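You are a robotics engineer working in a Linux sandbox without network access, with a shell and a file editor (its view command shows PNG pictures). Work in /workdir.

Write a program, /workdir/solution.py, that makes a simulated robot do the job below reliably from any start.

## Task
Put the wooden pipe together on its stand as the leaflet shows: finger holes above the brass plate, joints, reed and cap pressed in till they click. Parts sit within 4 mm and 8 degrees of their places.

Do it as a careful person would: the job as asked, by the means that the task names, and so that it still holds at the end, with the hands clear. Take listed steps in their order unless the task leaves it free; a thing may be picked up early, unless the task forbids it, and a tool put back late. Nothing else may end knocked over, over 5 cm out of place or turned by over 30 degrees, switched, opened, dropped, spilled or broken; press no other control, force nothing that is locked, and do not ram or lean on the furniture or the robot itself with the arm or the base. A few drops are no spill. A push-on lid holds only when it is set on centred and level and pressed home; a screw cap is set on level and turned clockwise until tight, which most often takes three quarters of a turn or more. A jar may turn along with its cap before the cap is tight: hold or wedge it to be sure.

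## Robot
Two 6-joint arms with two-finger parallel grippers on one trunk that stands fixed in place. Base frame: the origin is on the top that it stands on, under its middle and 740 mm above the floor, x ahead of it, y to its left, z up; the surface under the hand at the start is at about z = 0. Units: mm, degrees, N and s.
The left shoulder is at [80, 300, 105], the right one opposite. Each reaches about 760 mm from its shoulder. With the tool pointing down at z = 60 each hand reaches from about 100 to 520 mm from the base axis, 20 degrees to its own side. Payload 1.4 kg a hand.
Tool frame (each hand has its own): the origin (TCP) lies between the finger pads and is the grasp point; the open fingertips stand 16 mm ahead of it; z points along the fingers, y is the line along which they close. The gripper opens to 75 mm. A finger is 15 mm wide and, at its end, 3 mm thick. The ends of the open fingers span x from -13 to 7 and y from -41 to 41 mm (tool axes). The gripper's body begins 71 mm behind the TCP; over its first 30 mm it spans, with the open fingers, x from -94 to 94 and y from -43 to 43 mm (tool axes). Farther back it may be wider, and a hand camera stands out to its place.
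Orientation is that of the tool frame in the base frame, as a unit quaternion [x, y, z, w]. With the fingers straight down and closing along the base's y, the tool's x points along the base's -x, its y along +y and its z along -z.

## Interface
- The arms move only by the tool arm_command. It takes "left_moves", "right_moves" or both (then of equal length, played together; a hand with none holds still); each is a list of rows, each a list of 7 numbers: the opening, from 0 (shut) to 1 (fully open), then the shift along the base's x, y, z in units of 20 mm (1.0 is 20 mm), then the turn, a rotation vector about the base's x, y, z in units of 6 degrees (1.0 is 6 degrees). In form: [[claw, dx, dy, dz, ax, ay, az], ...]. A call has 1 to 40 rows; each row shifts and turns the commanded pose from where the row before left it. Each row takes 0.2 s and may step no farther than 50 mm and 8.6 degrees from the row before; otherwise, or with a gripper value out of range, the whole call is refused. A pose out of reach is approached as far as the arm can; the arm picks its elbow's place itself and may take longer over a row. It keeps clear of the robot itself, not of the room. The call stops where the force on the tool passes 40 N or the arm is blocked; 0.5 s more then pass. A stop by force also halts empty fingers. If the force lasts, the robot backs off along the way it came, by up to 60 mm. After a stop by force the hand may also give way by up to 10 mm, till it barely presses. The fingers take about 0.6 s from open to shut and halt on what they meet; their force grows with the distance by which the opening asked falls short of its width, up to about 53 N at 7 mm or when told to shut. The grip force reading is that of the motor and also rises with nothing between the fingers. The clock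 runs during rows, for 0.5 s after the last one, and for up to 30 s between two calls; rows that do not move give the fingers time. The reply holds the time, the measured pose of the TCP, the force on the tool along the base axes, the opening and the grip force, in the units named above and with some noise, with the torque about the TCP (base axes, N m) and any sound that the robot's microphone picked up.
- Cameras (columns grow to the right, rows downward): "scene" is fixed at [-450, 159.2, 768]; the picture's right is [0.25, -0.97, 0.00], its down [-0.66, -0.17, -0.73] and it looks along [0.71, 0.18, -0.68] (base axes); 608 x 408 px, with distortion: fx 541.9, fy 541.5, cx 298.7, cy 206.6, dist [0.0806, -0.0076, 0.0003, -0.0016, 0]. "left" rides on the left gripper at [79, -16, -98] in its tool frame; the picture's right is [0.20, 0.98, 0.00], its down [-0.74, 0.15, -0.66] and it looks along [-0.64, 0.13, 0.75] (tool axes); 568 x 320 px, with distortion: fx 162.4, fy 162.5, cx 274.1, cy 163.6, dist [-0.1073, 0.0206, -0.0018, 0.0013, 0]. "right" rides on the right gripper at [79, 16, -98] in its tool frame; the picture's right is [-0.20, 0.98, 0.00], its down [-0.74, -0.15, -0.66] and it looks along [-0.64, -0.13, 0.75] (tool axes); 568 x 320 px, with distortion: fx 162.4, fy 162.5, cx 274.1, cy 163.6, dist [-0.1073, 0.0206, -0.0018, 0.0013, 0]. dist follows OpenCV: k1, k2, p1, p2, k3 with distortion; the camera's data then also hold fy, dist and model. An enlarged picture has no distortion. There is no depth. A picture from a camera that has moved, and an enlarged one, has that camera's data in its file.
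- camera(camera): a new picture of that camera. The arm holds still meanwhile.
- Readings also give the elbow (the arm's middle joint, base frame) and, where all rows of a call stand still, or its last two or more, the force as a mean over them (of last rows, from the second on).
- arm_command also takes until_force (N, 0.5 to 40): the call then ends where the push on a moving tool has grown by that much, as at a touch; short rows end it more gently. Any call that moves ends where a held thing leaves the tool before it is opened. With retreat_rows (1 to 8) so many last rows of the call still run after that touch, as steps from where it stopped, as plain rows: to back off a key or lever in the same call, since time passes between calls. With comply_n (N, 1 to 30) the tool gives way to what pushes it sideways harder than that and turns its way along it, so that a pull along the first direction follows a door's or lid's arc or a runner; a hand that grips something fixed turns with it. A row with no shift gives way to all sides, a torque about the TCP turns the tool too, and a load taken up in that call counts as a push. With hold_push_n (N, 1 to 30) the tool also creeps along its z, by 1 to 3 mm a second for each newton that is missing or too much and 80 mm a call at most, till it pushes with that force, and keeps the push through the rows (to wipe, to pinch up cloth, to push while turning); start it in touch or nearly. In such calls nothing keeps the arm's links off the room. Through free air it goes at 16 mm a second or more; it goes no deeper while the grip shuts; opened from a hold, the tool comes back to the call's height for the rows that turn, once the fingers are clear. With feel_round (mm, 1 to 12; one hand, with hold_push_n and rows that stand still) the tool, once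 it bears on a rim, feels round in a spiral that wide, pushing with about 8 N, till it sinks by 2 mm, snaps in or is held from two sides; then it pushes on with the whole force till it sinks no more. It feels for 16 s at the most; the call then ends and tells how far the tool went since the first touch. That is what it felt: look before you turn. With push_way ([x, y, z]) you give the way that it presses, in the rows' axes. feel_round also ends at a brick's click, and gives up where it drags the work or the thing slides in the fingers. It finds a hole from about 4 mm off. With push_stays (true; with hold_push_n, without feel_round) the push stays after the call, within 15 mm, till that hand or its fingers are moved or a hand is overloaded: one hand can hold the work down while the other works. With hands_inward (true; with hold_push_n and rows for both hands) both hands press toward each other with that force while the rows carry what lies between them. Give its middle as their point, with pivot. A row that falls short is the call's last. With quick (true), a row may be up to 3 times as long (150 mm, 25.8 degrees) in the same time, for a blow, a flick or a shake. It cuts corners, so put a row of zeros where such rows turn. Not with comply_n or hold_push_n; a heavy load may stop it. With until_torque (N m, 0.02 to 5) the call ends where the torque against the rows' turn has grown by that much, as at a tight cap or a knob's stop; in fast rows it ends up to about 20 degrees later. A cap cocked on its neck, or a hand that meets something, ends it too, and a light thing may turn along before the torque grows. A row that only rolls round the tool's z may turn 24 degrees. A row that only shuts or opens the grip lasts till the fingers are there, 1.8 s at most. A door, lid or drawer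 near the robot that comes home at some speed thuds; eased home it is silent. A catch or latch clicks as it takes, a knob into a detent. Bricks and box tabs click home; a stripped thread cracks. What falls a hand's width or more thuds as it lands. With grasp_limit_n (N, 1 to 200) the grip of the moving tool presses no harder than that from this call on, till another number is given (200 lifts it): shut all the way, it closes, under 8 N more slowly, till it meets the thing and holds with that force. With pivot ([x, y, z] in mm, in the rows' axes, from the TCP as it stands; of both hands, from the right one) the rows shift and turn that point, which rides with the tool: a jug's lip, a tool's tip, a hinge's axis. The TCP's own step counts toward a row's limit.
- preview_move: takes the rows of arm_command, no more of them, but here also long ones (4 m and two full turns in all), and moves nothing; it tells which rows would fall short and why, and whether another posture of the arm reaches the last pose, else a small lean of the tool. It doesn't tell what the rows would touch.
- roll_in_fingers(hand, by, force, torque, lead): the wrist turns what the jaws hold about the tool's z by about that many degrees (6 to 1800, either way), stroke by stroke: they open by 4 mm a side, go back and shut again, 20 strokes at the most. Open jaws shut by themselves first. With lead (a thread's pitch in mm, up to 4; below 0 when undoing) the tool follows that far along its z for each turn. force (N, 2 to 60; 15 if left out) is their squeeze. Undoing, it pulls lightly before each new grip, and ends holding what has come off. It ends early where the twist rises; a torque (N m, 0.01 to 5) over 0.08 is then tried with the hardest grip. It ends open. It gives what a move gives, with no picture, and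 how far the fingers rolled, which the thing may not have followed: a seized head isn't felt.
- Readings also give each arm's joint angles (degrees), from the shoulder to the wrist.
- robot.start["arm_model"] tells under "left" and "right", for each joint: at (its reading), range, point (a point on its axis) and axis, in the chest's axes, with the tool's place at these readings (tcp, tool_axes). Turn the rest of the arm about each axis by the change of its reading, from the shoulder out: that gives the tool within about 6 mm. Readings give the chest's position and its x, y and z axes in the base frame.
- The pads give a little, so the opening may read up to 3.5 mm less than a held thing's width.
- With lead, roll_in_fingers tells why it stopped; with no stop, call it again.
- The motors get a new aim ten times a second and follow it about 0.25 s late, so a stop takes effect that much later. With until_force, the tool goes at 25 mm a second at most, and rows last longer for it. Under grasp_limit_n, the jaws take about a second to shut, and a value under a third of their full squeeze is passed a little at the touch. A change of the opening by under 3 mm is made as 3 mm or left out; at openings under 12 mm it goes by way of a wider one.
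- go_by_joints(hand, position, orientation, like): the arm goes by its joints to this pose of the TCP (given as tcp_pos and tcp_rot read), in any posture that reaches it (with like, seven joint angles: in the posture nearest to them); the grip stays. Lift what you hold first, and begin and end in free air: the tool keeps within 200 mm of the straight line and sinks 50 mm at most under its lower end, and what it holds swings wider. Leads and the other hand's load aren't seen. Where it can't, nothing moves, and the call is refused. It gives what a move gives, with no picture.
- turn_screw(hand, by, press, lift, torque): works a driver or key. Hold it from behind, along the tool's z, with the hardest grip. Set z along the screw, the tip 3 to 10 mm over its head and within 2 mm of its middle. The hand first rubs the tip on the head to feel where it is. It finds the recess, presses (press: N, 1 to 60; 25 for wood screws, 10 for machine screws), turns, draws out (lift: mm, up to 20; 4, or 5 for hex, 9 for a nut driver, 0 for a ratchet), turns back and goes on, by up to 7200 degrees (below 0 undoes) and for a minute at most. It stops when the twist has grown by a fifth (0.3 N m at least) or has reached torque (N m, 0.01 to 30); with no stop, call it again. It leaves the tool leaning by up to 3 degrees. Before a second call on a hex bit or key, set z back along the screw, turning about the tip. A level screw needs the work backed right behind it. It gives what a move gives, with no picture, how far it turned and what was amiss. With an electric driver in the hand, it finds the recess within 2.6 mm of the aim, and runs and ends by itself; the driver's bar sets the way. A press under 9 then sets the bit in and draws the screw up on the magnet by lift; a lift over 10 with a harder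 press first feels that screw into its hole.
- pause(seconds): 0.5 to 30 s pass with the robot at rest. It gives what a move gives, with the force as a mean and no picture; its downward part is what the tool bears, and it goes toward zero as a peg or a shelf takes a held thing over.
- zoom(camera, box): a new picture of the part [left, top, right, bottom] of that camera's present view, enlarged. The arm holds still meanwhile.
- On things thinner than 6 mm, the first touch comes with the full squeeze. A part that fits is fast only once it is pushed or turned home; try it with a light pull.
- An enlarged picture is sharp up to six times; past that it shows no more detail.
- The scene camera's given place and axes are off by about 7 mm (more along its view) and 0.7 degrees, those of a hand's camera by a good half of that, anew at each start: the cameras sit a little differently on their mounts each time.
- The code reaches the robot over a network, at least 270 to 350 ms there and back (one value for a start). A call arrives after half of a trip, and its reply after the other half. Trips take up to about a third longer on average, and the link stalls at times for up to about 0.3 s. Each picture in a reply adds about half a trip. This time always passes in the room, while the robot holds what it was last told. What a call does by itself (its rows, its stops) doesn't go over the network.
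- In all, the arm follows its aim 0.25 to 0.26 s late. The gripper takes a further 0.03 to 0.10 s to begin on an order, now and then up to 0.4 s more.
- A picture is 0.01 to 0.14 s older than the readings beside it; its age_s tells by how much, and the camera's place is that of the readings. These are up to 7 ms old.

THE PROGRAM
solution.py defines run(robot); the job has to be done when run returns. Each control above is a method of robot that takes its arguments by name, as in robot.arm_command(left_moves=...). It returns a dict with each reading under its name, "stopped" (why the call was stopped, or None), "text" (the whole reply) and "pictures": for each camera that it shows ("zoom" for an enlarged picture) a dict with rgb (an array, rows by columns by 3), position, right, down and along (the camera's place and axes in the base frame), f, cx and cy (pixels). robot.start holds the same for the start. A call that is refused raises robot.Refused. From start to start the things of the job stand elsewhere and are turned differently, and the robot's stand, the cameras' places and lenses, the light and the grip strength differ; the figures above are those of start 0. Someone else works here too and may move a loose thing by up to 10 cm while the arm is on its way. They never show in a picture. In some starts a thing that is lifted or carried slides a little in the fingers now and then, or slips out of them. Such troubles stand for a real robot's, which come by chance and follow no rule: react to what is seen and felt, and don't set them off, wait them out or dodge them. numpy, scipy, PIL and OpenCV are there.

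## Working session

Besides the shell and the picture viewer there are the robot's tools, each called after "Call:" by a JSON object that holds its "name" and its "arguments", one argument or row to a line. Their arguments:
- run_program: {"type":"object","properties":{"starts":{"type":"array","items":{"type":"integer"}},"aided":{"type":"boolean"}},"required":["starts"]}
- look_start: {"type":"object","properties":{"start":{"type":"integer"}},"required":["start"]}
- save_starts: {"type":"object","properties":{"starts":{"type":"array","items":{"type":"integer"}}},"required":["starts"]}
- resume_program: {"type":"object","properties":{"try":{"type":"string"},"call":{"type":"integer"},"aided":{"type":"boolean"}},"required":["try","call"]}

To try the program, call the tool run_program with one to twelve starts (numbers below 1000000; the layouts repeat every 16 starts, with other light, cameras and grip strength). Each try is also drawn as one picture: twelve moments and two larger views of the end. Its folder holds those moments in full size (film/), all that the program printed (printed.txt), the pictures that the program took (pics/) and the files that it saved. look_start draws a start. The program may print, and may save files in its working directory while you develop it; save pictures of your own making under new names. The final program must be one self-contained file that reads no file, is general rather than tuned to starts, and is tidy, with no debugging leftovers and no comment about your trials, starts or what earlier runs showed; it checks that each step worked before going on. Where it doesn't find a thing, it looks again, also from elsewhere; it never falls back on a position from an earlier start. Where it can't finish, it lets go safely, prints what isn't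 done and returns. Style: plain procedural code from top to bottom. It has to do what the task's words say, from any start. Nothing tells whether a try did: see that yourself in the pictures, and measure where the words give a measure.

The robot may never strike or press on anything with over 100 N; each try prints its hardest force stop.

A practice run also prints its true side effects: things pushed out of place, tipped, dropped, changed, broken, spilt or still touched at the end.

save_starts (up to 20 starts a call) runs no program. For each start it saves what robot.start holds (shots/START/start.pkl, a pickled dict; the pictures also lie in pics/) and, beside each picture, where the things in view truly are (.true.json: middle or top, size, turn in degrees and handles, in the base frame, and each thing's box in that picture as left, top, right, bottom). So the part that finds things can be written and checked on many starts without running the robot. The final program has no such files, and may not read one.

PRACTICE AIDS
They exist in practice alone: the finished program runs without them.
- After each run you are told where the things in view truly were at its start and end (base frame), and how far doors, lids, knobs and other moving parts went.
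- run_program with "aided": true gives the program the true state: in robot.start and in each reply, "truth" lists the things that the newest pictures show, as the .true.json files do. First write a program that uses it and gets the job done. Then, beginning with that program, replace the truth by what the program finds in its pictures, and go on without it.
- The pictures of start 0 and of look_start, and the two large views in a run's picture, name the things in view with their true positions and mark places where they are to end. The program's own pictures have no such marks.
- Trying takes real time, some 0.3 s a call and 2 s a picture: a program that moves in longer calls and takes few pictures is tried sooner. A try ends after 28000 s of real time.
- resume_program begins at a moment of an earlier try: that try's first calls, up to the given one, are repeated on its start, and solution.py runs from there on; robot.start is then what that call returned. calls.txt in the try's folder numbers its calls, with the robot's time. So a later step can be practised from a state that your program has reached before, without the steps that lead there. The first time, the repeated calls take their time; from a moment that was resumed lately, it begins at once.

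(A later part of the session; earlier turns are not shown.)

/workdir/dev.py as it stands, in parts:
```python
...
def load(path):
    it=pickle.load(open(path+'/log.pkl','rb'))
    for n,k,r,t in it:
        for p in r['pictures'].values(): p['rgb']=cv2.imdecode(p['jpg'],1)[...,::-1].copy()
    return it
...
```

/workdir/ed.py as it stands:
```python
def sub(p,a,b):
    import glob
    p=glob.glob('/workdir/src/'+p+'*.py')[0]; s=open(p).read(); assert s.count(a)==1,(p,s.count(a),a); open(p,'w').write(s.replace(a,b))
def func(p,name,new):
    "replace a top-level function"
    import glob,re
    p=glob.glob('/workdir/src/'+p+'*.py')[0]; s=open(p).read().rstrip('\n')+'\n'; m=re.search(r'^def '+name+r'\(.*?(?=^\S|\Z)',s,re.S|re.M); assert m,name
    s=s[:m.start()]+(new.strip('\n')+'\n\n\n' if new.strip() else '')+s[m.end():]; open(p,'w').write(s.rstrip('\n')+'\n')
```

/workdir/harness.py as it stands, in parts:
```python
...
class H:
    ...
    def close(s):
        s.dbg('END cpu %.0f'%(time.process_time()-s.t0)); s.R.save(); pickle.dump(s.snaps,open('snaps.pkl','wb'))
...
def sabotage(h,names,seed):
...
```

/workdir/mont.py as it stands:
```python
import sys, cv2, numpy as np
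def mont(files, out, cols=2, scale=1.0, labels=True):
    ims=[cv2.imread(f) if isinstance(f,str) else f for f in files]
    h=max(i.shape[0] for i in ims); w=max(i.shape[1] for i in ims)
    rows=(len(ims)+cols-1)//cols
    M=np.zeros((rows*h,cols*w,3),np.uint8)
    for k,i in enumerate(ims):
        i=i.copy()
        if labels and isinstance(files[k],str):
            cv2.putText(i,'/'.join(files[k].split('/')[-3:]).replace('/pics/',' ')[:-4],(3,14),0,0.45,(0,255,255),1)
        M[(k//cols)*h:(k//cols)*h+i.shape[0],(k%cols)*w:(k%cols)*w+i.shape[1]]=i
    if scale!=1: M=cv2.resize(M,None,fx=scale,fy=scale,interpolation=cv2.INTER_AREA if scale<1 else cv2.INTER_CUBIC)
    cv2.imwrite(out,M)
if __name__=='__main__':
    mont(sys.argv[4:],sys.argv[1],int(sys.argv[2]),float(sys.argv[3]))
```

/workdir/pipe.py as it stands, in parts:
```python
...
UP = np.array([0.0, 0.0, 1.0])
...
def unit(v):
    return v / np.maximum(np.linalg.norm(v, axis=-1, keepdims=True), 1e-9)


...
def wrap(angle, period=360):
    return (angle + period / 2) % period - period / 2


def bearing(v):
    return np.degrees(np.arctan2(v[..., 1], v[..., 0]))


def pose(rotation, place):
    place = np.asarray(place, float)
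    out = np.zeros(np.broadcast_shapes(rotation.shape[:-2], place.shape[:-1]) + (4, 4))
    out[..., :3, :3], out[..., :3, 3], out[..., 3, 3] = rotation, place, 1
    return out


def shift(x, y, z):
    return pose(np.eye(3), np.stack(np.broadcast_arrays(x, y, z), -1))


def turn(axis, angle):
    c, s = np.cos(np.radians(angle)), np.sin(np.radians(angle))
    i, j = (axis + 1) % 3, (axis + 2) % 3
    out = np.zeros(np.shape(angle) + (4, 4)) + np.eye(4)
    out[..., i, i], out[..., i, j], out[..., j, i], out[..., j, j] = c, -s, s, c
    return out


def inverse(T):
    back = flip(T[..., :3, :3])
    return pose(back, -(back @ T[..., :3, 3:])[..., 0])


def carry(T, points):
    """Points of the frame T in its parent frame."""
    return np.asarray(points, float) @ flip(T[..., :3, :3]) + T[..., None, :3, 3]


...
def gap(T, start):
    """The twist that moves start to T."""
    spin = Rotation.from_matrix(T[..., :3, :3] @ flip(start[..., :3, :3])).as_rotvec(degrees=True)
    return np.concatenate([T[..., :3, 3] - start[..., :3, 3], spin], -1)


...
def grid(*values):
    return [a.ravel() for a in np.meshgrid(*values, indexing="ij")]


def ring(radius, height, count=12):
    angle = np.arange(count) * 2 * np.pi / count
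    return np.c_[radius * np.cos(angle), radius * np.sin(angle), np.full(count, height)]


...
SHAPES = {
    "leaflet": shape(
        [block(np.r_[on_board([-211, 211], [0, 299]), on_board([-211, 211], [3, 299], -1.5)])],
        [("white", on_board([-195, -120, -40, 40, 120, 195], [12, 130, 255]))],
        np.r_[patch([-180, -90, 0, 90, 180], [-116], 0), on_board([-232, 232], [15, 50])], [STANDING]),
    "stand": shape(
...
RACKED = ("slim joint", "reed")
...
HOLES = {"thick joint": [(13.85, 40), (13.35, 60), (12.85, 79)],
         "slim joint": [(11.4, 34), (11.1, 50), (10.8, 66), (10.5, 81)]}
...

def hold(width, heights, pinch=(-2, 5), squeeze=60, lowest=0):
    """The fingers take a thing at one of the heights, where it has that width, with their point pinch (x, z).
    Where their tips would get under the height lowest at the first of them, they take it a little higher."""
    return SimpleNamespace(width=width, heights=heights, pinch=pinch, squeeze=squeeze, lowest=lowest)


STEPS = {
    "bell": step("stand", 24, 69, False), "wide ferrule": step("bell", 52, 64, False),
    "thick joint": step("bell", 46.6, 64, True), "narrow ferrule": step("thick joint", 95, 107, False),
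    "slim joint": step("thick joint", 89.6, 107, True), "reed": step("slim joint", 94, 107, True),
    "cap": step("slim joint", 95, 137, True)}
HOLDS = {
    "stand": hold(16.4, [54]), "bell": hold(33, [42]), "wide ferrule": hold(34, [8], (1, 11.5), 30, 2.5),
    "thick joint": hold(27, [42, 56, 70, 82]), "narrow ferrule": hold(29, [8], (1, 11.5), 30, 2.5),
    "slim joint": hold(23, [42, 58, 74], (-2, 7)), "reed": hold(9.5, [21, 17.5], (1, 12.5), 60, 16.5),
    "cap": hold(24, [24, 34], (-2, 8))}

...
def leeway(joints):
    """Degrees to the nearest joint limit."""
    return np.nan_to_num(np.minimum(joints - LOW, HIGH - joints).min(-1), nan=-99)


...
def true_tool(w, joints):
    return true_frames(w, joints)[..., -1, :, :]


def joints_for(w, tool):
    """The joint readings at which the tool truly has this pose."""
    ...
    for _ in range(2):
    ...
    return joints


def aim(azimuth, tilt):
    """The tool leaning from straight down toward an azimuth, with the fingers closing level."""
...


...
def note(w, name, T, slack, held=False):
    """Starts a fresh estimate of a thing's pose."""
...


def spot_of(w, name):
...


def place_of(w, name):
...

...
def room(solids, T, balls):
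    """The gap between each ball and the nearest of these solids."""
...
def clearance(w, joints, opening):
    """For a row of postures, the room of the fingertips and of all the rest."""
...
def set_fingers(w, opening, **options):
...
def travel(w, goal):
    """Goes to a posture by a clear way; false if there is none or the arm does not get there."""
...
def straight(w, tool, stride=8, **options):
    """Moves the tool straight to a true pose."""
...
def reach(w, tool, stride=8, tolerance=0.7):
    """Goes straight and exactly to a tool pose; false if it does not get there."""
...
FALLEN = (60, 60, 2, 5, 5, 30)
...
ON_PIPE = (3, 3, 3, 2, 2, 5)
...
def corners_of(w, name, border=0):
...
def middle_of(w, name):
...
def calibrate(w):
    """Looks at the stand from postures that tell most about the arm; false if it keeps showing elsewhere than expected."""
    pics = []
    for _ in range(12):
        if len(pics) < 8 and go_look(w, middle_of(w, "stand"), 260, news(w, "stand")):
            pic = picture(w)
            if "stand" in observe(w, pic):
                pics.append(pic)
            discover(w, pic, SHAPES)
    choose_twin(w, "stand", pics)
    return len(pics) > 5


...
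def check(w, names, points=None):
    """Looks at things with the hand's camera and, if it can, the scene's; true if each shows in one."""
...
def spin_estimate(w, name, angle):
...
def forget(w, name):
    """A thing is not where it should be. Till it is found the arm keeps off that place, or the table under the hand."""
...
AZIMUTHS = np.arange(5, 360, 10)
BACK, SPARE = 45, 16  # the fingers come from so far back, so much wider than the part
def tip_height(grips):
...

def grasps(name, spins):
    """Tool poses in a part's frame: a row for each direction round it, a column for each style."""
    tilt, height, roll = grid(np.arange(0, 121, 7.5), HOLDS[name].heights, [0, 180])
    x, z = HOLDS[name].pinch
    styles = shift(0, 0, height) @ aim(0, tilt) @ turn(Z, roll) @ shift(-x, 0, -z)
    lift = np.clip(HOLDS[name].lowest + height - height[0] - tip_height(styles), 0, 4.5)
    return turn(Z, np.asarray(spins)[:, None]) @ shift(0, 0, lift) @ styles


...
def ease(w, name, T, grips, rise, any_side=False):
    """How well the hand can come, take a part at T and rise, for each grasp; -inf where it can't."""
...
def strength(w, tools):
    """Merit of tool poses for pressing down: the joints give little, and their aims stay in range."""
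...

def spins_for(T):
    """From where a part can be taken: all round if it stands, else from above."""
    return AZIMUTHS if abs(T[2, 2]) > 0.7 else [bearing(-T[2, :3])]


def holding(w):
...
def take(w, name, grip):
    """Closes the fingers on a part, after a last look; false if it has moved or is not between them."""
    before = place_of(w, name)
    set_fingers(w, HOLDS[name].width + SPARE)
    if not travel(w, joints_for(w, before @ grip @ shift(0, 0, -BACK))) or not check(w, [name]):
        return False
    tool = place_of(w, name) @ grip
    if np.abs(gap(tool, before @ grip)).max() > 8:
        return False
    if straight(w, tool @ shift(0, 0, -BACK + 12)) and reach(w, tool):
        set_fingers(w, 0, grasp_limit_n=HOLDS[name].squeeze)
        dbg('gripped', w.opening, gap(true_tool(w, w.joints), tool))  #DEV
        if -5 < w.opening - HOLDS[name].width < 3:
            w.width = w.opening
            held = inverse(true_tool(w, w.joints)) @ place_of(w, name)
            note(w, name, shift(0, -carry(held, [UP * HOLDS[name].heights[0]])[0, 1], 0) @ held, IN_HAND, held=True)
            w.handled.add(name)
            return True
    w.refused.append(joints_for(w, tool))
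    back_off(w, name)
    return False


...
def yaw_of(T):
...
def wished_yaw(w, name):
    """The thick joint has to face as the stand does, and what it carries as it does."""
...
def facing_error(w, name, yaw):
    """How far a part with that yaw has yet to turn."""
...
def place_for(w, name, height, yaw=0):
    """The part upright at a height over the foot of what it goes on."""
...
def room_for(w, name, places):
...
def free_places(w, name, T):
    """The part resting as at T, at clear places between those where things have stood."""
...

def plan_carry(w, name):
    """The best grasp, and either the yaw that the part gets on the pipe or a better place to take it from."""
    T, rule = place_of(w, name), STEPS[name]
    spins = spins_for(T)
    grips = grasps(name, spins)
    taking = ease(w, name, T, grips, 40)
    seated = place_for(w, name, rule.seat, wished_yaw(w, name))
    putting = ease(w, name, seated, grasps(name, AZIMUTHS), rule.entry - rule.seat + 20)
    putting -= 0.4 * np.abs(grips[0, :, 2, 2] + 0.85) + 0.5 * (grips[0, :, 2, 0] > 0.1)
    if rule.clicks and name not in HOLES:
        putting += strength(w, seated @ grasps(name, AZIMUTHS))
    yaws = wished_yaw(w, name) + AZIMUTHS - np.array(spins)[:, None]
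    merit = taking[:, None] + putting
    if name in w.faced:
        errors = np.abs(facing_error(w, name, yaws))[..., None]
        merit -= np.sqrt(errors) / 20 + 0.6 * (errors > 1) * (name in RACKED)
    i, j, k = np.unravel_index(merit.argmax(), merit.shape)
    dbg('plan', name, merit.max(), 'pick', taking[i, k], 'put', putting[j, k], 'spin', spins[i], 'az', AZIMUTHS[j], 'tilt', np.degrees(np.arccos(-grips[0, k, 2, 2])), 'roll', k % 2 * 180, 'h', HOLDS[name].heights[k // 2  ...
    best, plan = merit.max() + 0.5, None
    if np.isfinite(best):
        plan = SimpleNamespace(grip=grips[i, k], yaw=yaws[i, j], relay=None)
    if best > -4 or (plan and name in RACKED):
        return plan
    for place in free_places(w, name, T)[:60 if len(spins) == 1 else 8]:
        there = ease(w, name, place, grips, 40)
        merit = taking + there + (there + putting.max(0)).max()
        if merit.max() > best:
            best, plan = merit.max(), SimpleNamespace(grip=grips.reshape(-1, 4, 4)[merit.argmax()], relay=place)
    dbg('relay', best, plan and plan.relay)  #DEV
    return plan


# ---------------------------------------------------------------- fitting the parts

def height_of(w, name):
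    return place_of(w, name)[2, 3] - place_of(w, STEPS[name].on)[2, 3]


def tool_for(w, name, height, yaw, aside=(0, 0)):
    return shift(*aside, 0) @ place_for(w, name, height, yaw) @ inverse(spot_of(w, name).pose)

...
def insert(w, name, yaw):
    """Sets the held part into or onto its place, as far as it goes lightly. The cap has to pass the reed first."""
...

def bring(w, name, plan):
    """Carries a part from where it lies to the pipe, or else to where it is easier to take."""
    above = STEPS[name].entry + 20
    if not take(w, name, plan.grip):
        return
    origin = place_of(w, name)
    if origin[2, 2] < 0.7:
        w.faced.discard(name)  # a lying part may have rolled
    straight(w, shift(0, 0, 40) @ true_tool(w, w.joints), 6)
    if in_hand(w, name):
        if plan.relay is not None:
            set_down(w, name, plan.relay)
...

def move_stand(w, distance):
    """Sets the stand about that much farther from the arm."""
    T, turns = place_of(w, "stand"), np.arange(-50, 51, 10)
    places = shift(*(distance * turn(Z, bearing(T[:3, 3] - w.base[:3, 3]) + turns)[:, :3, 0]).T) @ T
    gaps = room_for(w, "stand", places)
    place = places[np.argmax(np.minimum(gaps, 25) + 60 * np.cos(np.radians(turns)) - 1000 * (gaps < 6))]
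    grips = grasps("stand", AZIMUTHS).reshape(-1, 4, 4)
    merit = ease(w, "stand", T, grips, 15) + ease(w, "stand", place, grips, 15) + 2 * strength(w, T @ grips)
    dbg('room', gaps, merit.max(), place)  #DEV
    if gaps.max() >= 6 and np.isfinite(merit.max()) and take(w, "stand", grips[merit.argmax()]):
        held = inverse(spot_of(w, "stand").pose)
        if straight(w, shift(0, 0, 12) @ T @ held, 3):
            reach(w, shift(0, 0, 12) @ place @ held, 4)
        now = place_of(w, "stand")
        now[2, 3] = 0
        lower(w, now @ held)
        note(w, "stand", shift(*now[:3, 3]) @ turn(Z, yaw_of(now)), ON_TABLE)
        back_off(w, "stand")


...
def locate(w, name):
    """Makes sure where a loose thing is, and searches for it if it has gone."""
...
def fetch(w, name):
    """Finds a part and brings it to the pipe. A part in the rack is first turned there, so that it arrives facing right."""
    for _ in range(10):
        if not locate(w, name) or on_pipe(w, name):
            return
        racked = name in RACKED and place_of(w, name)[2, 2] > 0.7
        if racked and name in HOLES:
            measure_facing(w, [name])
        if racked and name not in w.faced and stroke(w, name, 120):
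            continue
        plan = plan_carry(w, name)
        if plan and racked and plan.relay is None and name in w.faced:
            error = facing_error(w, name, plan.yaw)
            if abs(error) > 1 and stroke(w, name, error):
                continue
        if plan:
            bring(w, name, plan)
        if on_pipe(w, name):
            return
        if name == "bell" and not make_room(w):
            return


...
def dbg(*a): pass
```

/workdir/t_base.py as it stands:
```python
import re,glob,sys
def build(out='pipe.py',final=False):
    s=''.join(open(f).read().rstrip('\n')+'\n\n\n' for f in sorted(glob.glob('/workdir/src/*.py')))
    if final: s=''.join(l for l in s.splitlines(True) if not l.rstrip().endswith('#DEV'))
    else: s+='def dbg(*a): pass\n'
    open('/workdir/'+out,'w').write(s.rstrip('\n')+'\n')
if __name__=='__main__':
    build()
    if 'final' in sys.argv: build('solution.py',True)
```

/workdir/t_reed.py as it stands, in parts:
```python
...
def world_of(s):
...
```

```bash
cd /workdir && cat > t_plan4.py <<'E'
"makes cases of fallen parts, keeps those without a plan"
from t_reed import *
import pipe,copy
from multiprocessing import Pool
def work(s):
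    res=[]; rng=np.random.default_rng(s+100)
    w,tr=world_of(s); yaw=yaw_of(tr['stand']); w.faced=set(); w.robot=None; w.lenses=None
    for n,r in STEPS.items():
        if n=='reed':
            T=place_of(w,'thick joint'); near=bearing(w.base[:3,3]-T[:3,3]); spin_estimate(w,'thick joint',wrap(near+90+75-yaw_of(T)))
        rest=SHAPES[n].rests[{'bell':1,'slim joint':1,'reed':1}.get(n,0)]
        done=0
        while done<5:
            a,b=tr[n][:2,3],tr['stand'][:2,3]; p=a+(b-a)*rng.uniform(0,1.1)+rng.normal(0,60,2); T=shift(*p,0)@turn(Z,rng.uniform(0,360))@rest
            g=room_for(w,n,T); on=False
            if np.linalg.norm(p-w.base[:2,3])<90: continue
            if g<0:
                T=shift(0,0,22)@T; on=True
                if room_for(w,n,shift(0,0,1)@T)<0 or np.abs(carry(inverse(tr['stand']),[[*p,0]])[0,:2]).max()>58: continue
            note(w,n,T,FALLEN); plan=plan_carry(w,n); done+=1
            res.append((n,s,on,float(g),None if plan else copy.deepcopy(w)))
        note(w,n,place_for(w,n,r.seat,yaw),ON_PIPE)
    return res
if __name__=='__main__':
    with Pool(2) as pool: R=sum(pool.map(work,range(16)),[])
    pickle.dump([r for r in R if r[-1]],open('tmp/none.pkl','wb'))
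    for n in STEPS: print(n,'table',sum(r[0]==n and not r[2] for r in R),'none',[round(r[3]) for r in R if r[0]==n and not r[2] and r[-1]],'stand',sum(r[0]==n and r[2] for r in R),'none',sum(r[0]==n and r[2] and bool(r[-1]) for r in R))
E
time OMP_NUM_THREADS=1 python3 t_plan4.py
```

```text
bell table 60 none [186, 50, 182, 282, 7, 9, 3, 11, 16, 30, 141, 62, 168, 109, 27, 12, 5, 34, 4] stand 20 none 8
wide ferrule table 71 none [] stand 9 none 0
thick joint table 74 none [6, 4, 7, 11, 2] stand 6 none 2
narrow ferrule table 67 none [] stand 13 none 0
slim joint table 74 none [14, 2, 9, 10, 183] stand 6 none 3
reed table 71 none [315, 4, 64, 4, 21, 29, 3, 45, 56, 9, 37, 11, 28, 9, 31, 11, 3, 7, 2, 8, 2, 1] stand 9 none 7
cap table 74 none [8, 15, 4, 146, 8] stand 6 none 4
real	1m54.492s
user	3m39.154s
sys	0m2.401s
```

```bash
cd /workdir && cat > tmp/e4.py <<'E'
from ed import *
import glob
p=glob.glob('src/b_*')[0]; s=open(p).read()
a=s.index('def hold('); b=s.index('STEPS = {')
s=s[:a]+'''def hold(width, heights, pinch=(-2, 5), squeeze=60, lowest=0):
    """The fingers take a thing at one of the heights, where it has that width, with their point pinch (x, z).
    Where their tips would get under the height lowest, they take it a little higher."""
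    ways = np.column_stack(np.broadcast_arrays(heights, *pinch, lowest))
    return SimpleNamespace(width=width, height=heights[0], ways=ways, squeeze=squeeze)


'''+s[b:]
s=s.replace('''    "slim joint": hold(23, [42, 58, 74], (-2, 7)), "reed": hold(9.5, [21, 17.5], (1, 12.5), 60, 16.5),
    "cap": hold(24, [24, 34], (-2, 8))}''','''    "slim joint": hold(23, [42, 58, 74], (-2, 7)), "cap": hold(24, [24, 34], (-2, 8)),
    "reed": hold(9.5, [21, 17.5, 17.5, 17.5], ([1, 1, 4.5, -6.5], 12.5), 60, [16.5, 13, 0, 0])}''')
open(p,'w').write(s)
func('l_','grasps','''
def grasps(name, spins):
    """Tool poses in a part's frame: a row for each direction round it, a column for each style."""
    tilt, way, roll = grid(np.arange(0, 151, 7.5), np.arange(len(HOLDS[name].ways)), [0, 180])
    height, x, z, lowest = HOLDS[name].ways[way].T
    styles = shift(0, 0, height) @ aim(0, tilt) @ turn(Z, roll) @ shift(-x, 0, -z)
    return turn(Z, np.asarray(spins)[:, None]) @ shift(0, 0, np.clip(lowest - tip_height(styles), 0, 4.5)) @ styles
''')
sub('l_','HOLDS[name].heights[0]])[0, 1]','HOLDS[name].height])[0, 1]')
sub('l_',"HOLDS[name].heights[k // 2 % len(HOLDS[name].heights)]","HOLDS[name].ways[k // 2 % len(HOLDS[name].ways)]")
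E
PYTHONPATH=. python3 tmp/e4.py && python3 t_base.py && cat > t_plan5.py <<'E'
from t_util import *
import pipe
from multiprocessing import Pool
C=pickle.load(open('tmp/none.pkl','rb'))
def work(c):
    n,s,on,g,w=c; out=[]; pipe.dbg=lambda *a: out.append(a); plan=plan_carry(w,n); a=out[0]
    T=place_of(w,n); d=T[:3,3]-w.base[:3,3]
    return n,on,round(g),bool(plan),int(a[-2]),round(np.hypot(*d[:2])),round(wrap(bearing(T[:3,2])-bearing(d)))
if __name__=='__main__':
    with Pool(2) as p: R=p.map(work,[c for c in C if len(sys.argv)<2 or c[0][:4] in sys.argv])
    for n in STEPS: print(n,'solved',sum(r[3] for r in R if r[0]==n),'left',[('S' if r[1] else r[2],*r[4:]) for r in R if r[0]==n and not r[3]])
E
time OMP_NUM_THREADS=1 python3 t_plan5.py
```

```text
bell solved 6 left [('S', 0, 318, -47), (182, 0, 634, 88), (282, 0, 576, 87), ('S', 0, 359, -40), (7, 0, 272, 100), (9, 0, 361, 146), (3, 1, 306, -168), ('S', 0, 376, -3), (11, 0, 186, 170), (30, 5, 367, 80), ('S', 0, 219, 6), (141, 1, 494, -8), (62, 0, 602, 88), (168, 0, 562, -87), (109, 0, 483, -95), (27, 0, 214, -175), (12, 0, 259, -150), (5, 0, 134, -162), ('S', 2, 208, -43), ('S', 3, 207, -48), (4, 0, 286, -146)]
wide ferrule solved 0 left []
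thick joint solved 0 left [('S', 0, 172, -44), (6, 0, 322, 149), (4, 0, 187, -172), ('S', 0, 267, 70), (7, 0, 133, 93), (11, 0, 364, -153), (2, 0, 402, 99)]
narrow ferrule solved 0 left []
slim joint solved 0 left [('S', 0, 442, 179), (14, 0, 207, 119), (2, 0, 167, -172), (9, 0, 366, 104), ('S', 0, 433, -139), (10, 0, 408, 129), (183, 0, 714, 133), ('S', 0, 218, 124)]
reed solved 12 left [(4, 0, 72, 17), (4, 0, 455, -17), (3, 0, 178, -44), (45, 0, 631, 34), ('S', 0, 272, 96), ('S', 0, 471, -75), (9, 0, 430, 5), (37, 0, 585, 84), (11, 0, 432, 168), (28, 0, 107, -4), (31, 0, 544, 85), (11, 0, 377, -171), (7, 0, 409, 60), (2, 0, 240, -37), (8, 0, 393, -92), (2, 0, 376, 54), (1, 0, 424, 175)]
cap solved 0 left [('S', 0, 460, -121), ('S', 0, 254, 17), (8, 0, 389, 177), ('S', 0, 250, 2), ('S', 0, 400, 71), (15, 0, 503, -81), (4, 0, 387, 174), (146, 0, 87, -74), (8, 0, 297, 78)]
real	1m3.705s
user	1m53.842s
sys	0m1.466s
```

```bash
cd /workdir && cat > tmp/e5.py <<'E'
from ed import *
func('l_','spins_for','''
def spins_for(T):
    """From where a part can be taken: all round if it stands, else from above."""
    return AZIMUTHS if abs(T[2, 2]) > 0.7 else bearing(-T[2, :3]) + np.array([0, -10, 10, -20, 20])
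''')
func('l_','plan_carry','''
def plan_carry(w, name):
    """The best grasp, and either the yaw that the part gets on the pipe or a better place to take it from."""
    T, rule = place_of(w, name), STEPS[name]
    spins, upright = spins_for(T), abs(T[2, 2]) > 0.7
    grips = grasps(name, spins)
    taking = ease(w, name, T, grips, 40) - (0 if upright else np.abs(spins - spins[0])[:, None] / 10)
    seated = place_for(w, name, rule.seat, wished_yaw(w, name))
    putting = ease(w, name, seated, grasps(name, AZIMUTHS), rule.entry - rule.seat + 20)
    putting -= 0.4 * np.abs(grips[0, :, 2, 2] + 0.85) + 0.5 * (grips[0, :, 2, 0] > 0.1)
    if rule.clicks and name not in HOLES:
        putting += strength(w, seated @ grasps(name, AZIMUTHS))
    yaws = wished_yaw(w, name) + AZIMUTHS - spins[:, None]
    merit = taking[:, None] + putting
    if name in w.faced and upright:
        errors = np.abs(facing_error(w, name, yaws))[..., None]
        merit -= np.sqrt(errors) / 20 + 0.6 * (errors > 1) * (name in RACKED)
    i, j, k = np.unravel_index(merit.argmax(), merit.shape)
    dbg('plan', name, merit.max(), 'pick', taking[i, k], 'put', putting[j, k], 'spin', spins[i], 'az', AZIMUTHS[j], 'tilt', np.degrees(np.arccos(-grips[0, k, 2, 2])), 'roll', k % 2 * 180, 'h', HOLDS[name].ways[k // 2 % len(HOLDS[name].ways)], 'feasible', np.isfinite(taking).sum(), np.isfinite(putting).sum())  #DEV
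    best, plan = merit.max() + 0.5, None
    if np.isfinite(best):
        plan = SimpleNamespace(grip=grips[i, k], yaw=yaws[i, j], relay=None)
    if best > -4 or (plan and name in RACKED) or not np.isfinite(taking.max()):
        return plan
    usable = np.isfinite(taking)
    for place in free_places(w, name, T)[:8 if upright else 60]:
        onward = (ease(w, name, place, grips if upright else grips[0], 40) + putting.max(0)).max()
        merit = taking[usable] + ease(w, name, place, grips[usable], 40) + onward
        if merit.max() > best:
            best, plan = merit.max(), SimpleNamespace(grip=grips[usable][merit.argmax()], relay=place)
    dbg('relay', best, plan and plan.relay)  #DEV
    return plan


def plan_shove(w, name):
    """A tool pose from which the shut fingers can push a part to where it has more room, and that push; or None."""
    T, corners, middle = place_of(w, name), corners_of(w, name), middle_of(w, name)
    floor, border = corners[:, 2].min(), ConvexHull(w.table).equations
    pushes = ring(1, 0, 24)[:, None] * np.arange(0, 141, 10)[:, None]
    places = pose(np.eye(3), pushes) @ T
    passing = np.minimum.accumulate(room_for(w, name, shift(0, 0, 2) @ places), 1)
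    outside = ((middle + pushes)[..., :2] @ border[:, :2].T + border[:, 2]).max(-1)
    gain = (np.minimum(room_for(w, name, shift(0, 0, -floor) @ places), 50) - 0.6 * np.maximum(outside, 20)
            - 0.1 * np.linalg.norm(pushes, axis=-1))
    gain = np.where(passing > min(passing[0, 0], 1) - 1.5, gain - gain[0, 0], -np.inf)
    count, draw = 300, w.random.uniform
    for i in np.argsort(-gain.max(1))[:(gain.max(1) > 5).sum()]:
        push = pushes[i, gain[i].argmax()]
        tools = aim(bearing(middle - w.base[:3, 3]) + draw(-180, 180, count), draw(0, 55, count))
        tools = tools @ turn(Z, draw(-180, 180, count)) @ shift(1, 0, -13.5)
        behind = ((middle - corners) @ unit(push)).max() + draw(6, 25, (count, 1))
        tools[:, :2, 3] += (middle - behind * unit(push))[:, :2]
        tools[:, 2, 3] += floor + 2.5 - tip_height(tools)
        way = np.r_[[40 * UP, 20 * UP], np.linspace(0 * push, push + 20 * unit(push), 6)]
        joints = joints_for(w, pose(np.eye(3), way[:, None]) @ tools)
        tools, joints = (a[..., leeway(joints).min(0) > 3, :] for a in (tools.reshape(-1, 16), joints))
        if len(tools):
            others = SimpleNamespace(**{**vars(w), "things": {key: k for key, k in w.things.items() if key != name}})
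            tips, rest = np.min([clearance(w if k < 3 else others, row, 0) for k, row in enumerate(joints)], 0)
            merit = np.where((tips > 0.5) & (rest > 1), np.minimum(rest, 12) - 20 * tools[:, 10], -np.inf)
            if np.isfinite(merit.max()):
                return tools[merit.argmax()].reshape(4, 4), push + 15 * unit(push)
    return None
''')
sub('m_','''def move_stand(''','''def shove(w, name):
    """Pushes a part that the fingers can't get round to where it has more room."""
    plan = plan_shove(w, name)
    if plan:
        tool, push = plan
        set_fingers(w, 0)
        if travel(w, joints_for(w, shift(0, 0, 40) @ tool)) and check(w, [name]):
            if reach(w, tool, 5):
                straight(w, shift(*push) @ tool, 3, until_force=12)
                dbg('shoved', push, gap(true_tool(w, w.joints), shift(*push) @ tool), w.force)  #DEV
                note(w, name, shift(*push) @ place_of(w, name), FALLEN)
                forget(w, name)
                w.handled.add(name)
            straight(w, shift(0, 0, 40) @ true_tool(w, w.joints), 6)
        set_fingers(w, HOLDS[name].width + SPARE)


def move_stand(''')
sub('m_','''            bring(w, name, plan)
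        if on_pipe''','''            bring(w, name, plan)
        else:
            shove(w, name)
        if on_pipe''')
E
PYTHONPATH=. python3 tmp/e5.py && python3 t_base.py && cat > t_plan5.py <<'E'
from t_util import *
import pipe,time
from multiprocessing import Pool
C=pickle.load(open('tmp/none.pkl','rb'))
def work(c):
    n,s,on,g,w=c; out=[]; pipe.dbg=lambda *a: out.append(a); t=time.process_time(); plan=plan_carry(w,n); a=out[0]; t1=time.process_time()
    T=place_of(w,n); d=T[:3,3]-w.base[:3,3]; kind='plan' if plan else 'none'
    if not plan:
        sh=plan_shove(w,n); t2=time.process_time()
        if sh:
            T2=shift(*sh[1]-15*unit(sh[1]))@T; T2[2,3]-=corners_of(w,n)[:,2].min(); note(w,n,T2,FALLEN); kind='shove' if plan_carry(w,n) else 'shove2'
    return n,on,round(g),kind,int(a[-2]),round(np.hypot(*d[:2])),round(wrap(bearing(T[:3,2])-bearing(d))),t1-t,(0 if plan else t2-t1)
if __name__=='__main__':
    with Pool(2) as p: R=p.map(work,[c for c in C if len(sys.argv)<2 or c[0][:4] in sys.argv])
    for n in STEPS: print(n,{k:sum(r[3]==k for r in R if r[0]==n) for k in('plan','shove','shove2','none')},'left',[(r[3],'S' if r[1] else r[2],*r[4:7]) for r in R if r[0]==n and r[3] in('none','shove2')])
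    print(max(r[-2] for r in R),max(r[-1] for r in R))
E
time OMP_NUM_THREADS=1 python3 t_plan5.py
```

```text
bell {'plan': 16, 'shove': 7, 'shove2': 3, 'none': 1} left [('none', 182, 0, 634, 88), ('shove2', 62, 0, 602, 88), ('shove2', 5, 0, 134, -162), ('shove2', 'S', 8, 207, -48)]
wide ferrule {'plan': 0, 'shove': 0, 'shove2': 0, 'none': 0} left []
thick joint {'plan': 1, 'shove': 4, 'shove2': 0, 'none': 2} left [('none', 'S', 0, 267, 70), ('none', 2, 0, 402, 99)]
narrow ferrule {'plan': 0, 'shove': 0, 'shove2': 0, 'none': 0} left []
slim joint {'plan': 0, 'shove': 3, 'shove2': 2, 'none': 3} left [('none', 14, 0, 207, 119), ('none', 2, 0, 167, -172), ('none', 9, 0, 366, 104), ('shove2', 'S', 0, 433, -139), ('shove2', 183, 0, 714, 133)]
reed {'plan': 12, 'shove': 13, 'shove2': 3, 'none': 1} left [('none', 4, 0, 72, 17), ('shove2', 45, 0, 631, 34), ('shove2', 37, 0, 585, 84), ('shove2', 31, 0, 544, 85)]
cap {'plan': 2, 'shove': 5, 'shove2': 0, 'none': 2} left [('none', 'S', 0, 460, -121), ('none', 146, 0, 87, -74)]
2.618204725 2.9972238860000004
real	0m55.756s
user	1m42.050s
sys	0m2.111s
```

```bash
cd /workdir && python3 - <<'E'
from ed import *
sub('m_','''    for _ in range(10):
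        if not locate(w, name) or on_pipe''','''    for _ in range(12):
        if not locate(w, name) or on_pipe''')
E
python3 t_base.py; grep -n "2000" dev.py harness.py; cat > tmp/sol_drop.py <<'E'
import sys; sys.path.insert(0,'/workdir')
from harness import *
TR='survey search calibrate make_room fit_part fetch locate inspect bring shove take line_up insert set_down leave_on_pipe measure_facing stroke face take_in_place press_home straighten turn_aside step_back let_go forget'.split(); Q='go_look travel observe'.split()
def run(robot):
    h=H(robot,TR+Q,quiet=Q,checkpoints=['fit_part','face','take_in_place','make_room','straighten','shove'])
    seed=int(abs(robot.start['pictures']['scene']['position'][0])*10); rng=np.random.default_rng(seed)
    names=[str(n) for n in rng.choice(list(P.STEPS),4,False,np.array([1.2,.8,1.2,.8,1.2,2,1])/8.2)]; sabotage(h,names,seed)
    forced={names[0]}; plan=P.plan_carry; h.dbg('DROPS',names)
    def plan_carry(w,n):
        if n in forced and n in w.handled and P.spot_of(w,n).slack==P.FALLEN and P.room_for(w,n,P.shift(0,0,1)@P.place_of(w,n))<45: forced.discard(n); return None
        return plan(w,n)
    P.plan_carry=plan_carry
    try: h.check(P.run(h.R))
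    except Exception: h.dbg(traceback.format_exc()); print(traceback.format_exc()[-400:])
    h.close()
E
cp tmp/sol_drop.py solution.py; cat dev.py
```

```text
dev.py:14:            if len(s.items)>2000: raise RuntimeError('too many calls')
"development helpers: logging wrapper round the robot and simple moves"
import numpy as np, pickle, time, cv2
from kin import *
class Log:
    def __init__(s,robot):
        s.r=robot; s.start=robot.start; s.Refused=robot.Refused; s.items=[('start',{},s.strip(robot.start),'')]; s.tag=''; s.n=0
    def strip(s,r):
        o={k:v for k,v in r.items() if k not in('pictures','text')}
        o['pictures']={k:{**{a:b for a,b in p.items() if a!='rgb'},'jpg':cv2.imencode('.jpg',p['rgb'][...,::-1],[1,97,cv2.IMWRITE_JPEG_SAMPLING_FACTOR,cv2.IMWRITE_JPEG_SAMPLING_FACTOR_444])[1]} for k,p in r.get('pictures',{}).items()}
        o['text']=r.get('text')
        return o
    def __getattr__(s,name):
        def f(**k):
            if len(s.items)>2000: raise RuntimeError('too many calls')
            r=getattr(s.r,name)(**k); s.items.append((name,k,s.strip(r),s.tag)); return r
        return f
    def save(s): pickle.dump(s.items,open('log.pkl','wb'))
def load(path):
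    it=pickle.load(open(path+'/log.pkl','rb'))
    for n,k,r,t in it:
        for p in r['pictures'].values(): p['rgb']=cv2.imdecode(p['jpg'],1)[...,::-1].copy()
    return it
def rd(r,h): return pose(Rot.from_quat(r[h+'_tcp_rot']).as_matrix(),r[h+'_tcp_pos'])
def project(p,X):
    d=np.atleast_2d(X)-p['position']; z=d@p['along']; x=d@p['right']/z; y=d@p['down']/z
    if 'dist' in p:
        k1,k2,p1,p2,k3=p['dist']; r2=x*x+y*y; g=1+r2*(k1+r2*(k2+r2*k3))
        x,y=x*g+2*p1*x*y+p2*(r2+2*x*x),y*g+p1*(r2+2*y*y)+2*p2*x*y
    return np.c_[p['f']*x+p['cx'],p.get('fy',p['f'])*y+p['cy']]
class Arm:
    def __init__(s,robot,h):
        s.R=robot; s.h=h; s.side=1 if h=='left' else -1; s.last=robot.start; s.cmd=rd(s.last,h); s.claw=1
    def rows(s,Ts,**k):
        rows=[]
        for T in Ts:
            dp=T[:3,3]-s.cmd[:3,3]; dr=Rot.from_matrix(T[:3,:3]@s.cmd[:3,:3].T).as_rotvec(degrees=True)
            n=int(max(1,np.ceil(max(np.linalg.norm(dp)/k.get('step',45),np.linalg.norm(dr)/8))))
            rows+=[[s.claw,*map(float,dp/n/20),*map(float,dr/n/6)]]*n; s.cmd=T.copy()
        k.pop('step',0)
        for i in range(0,len(rows),40):
            s.last=s.R.arm_command(**{s.h+'_moves':rows[i:i+40]},**k)
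            if s.last['stopped']: print('STOP',s.last['stopped']); break
        return s.last
    def joints(s,T):
        a=ik(s.cmd,s.side); b=ik(T,s.side); n=int(np.abs(b-a).max()/6)+1
        return s.rows([fk(a+(b-a)*(i+1)/n,s.side) for i in range(n)])
    def err(s):
        T=rd(s.last,s.h); return (T[:3,3]-s.cmd[:3,3]).round(1), Rot.from_matrix(T[:3,:3]@s.cmd[:3,:3].T).as_rotvec(degrees=True).round(1)
```

```bash
cd /workdir && sed -i 's/>2000/>1400/' dev.py && rm -rf tmp/src_026 && cp -r src tmp/src_026
```

```text
(no output)
```

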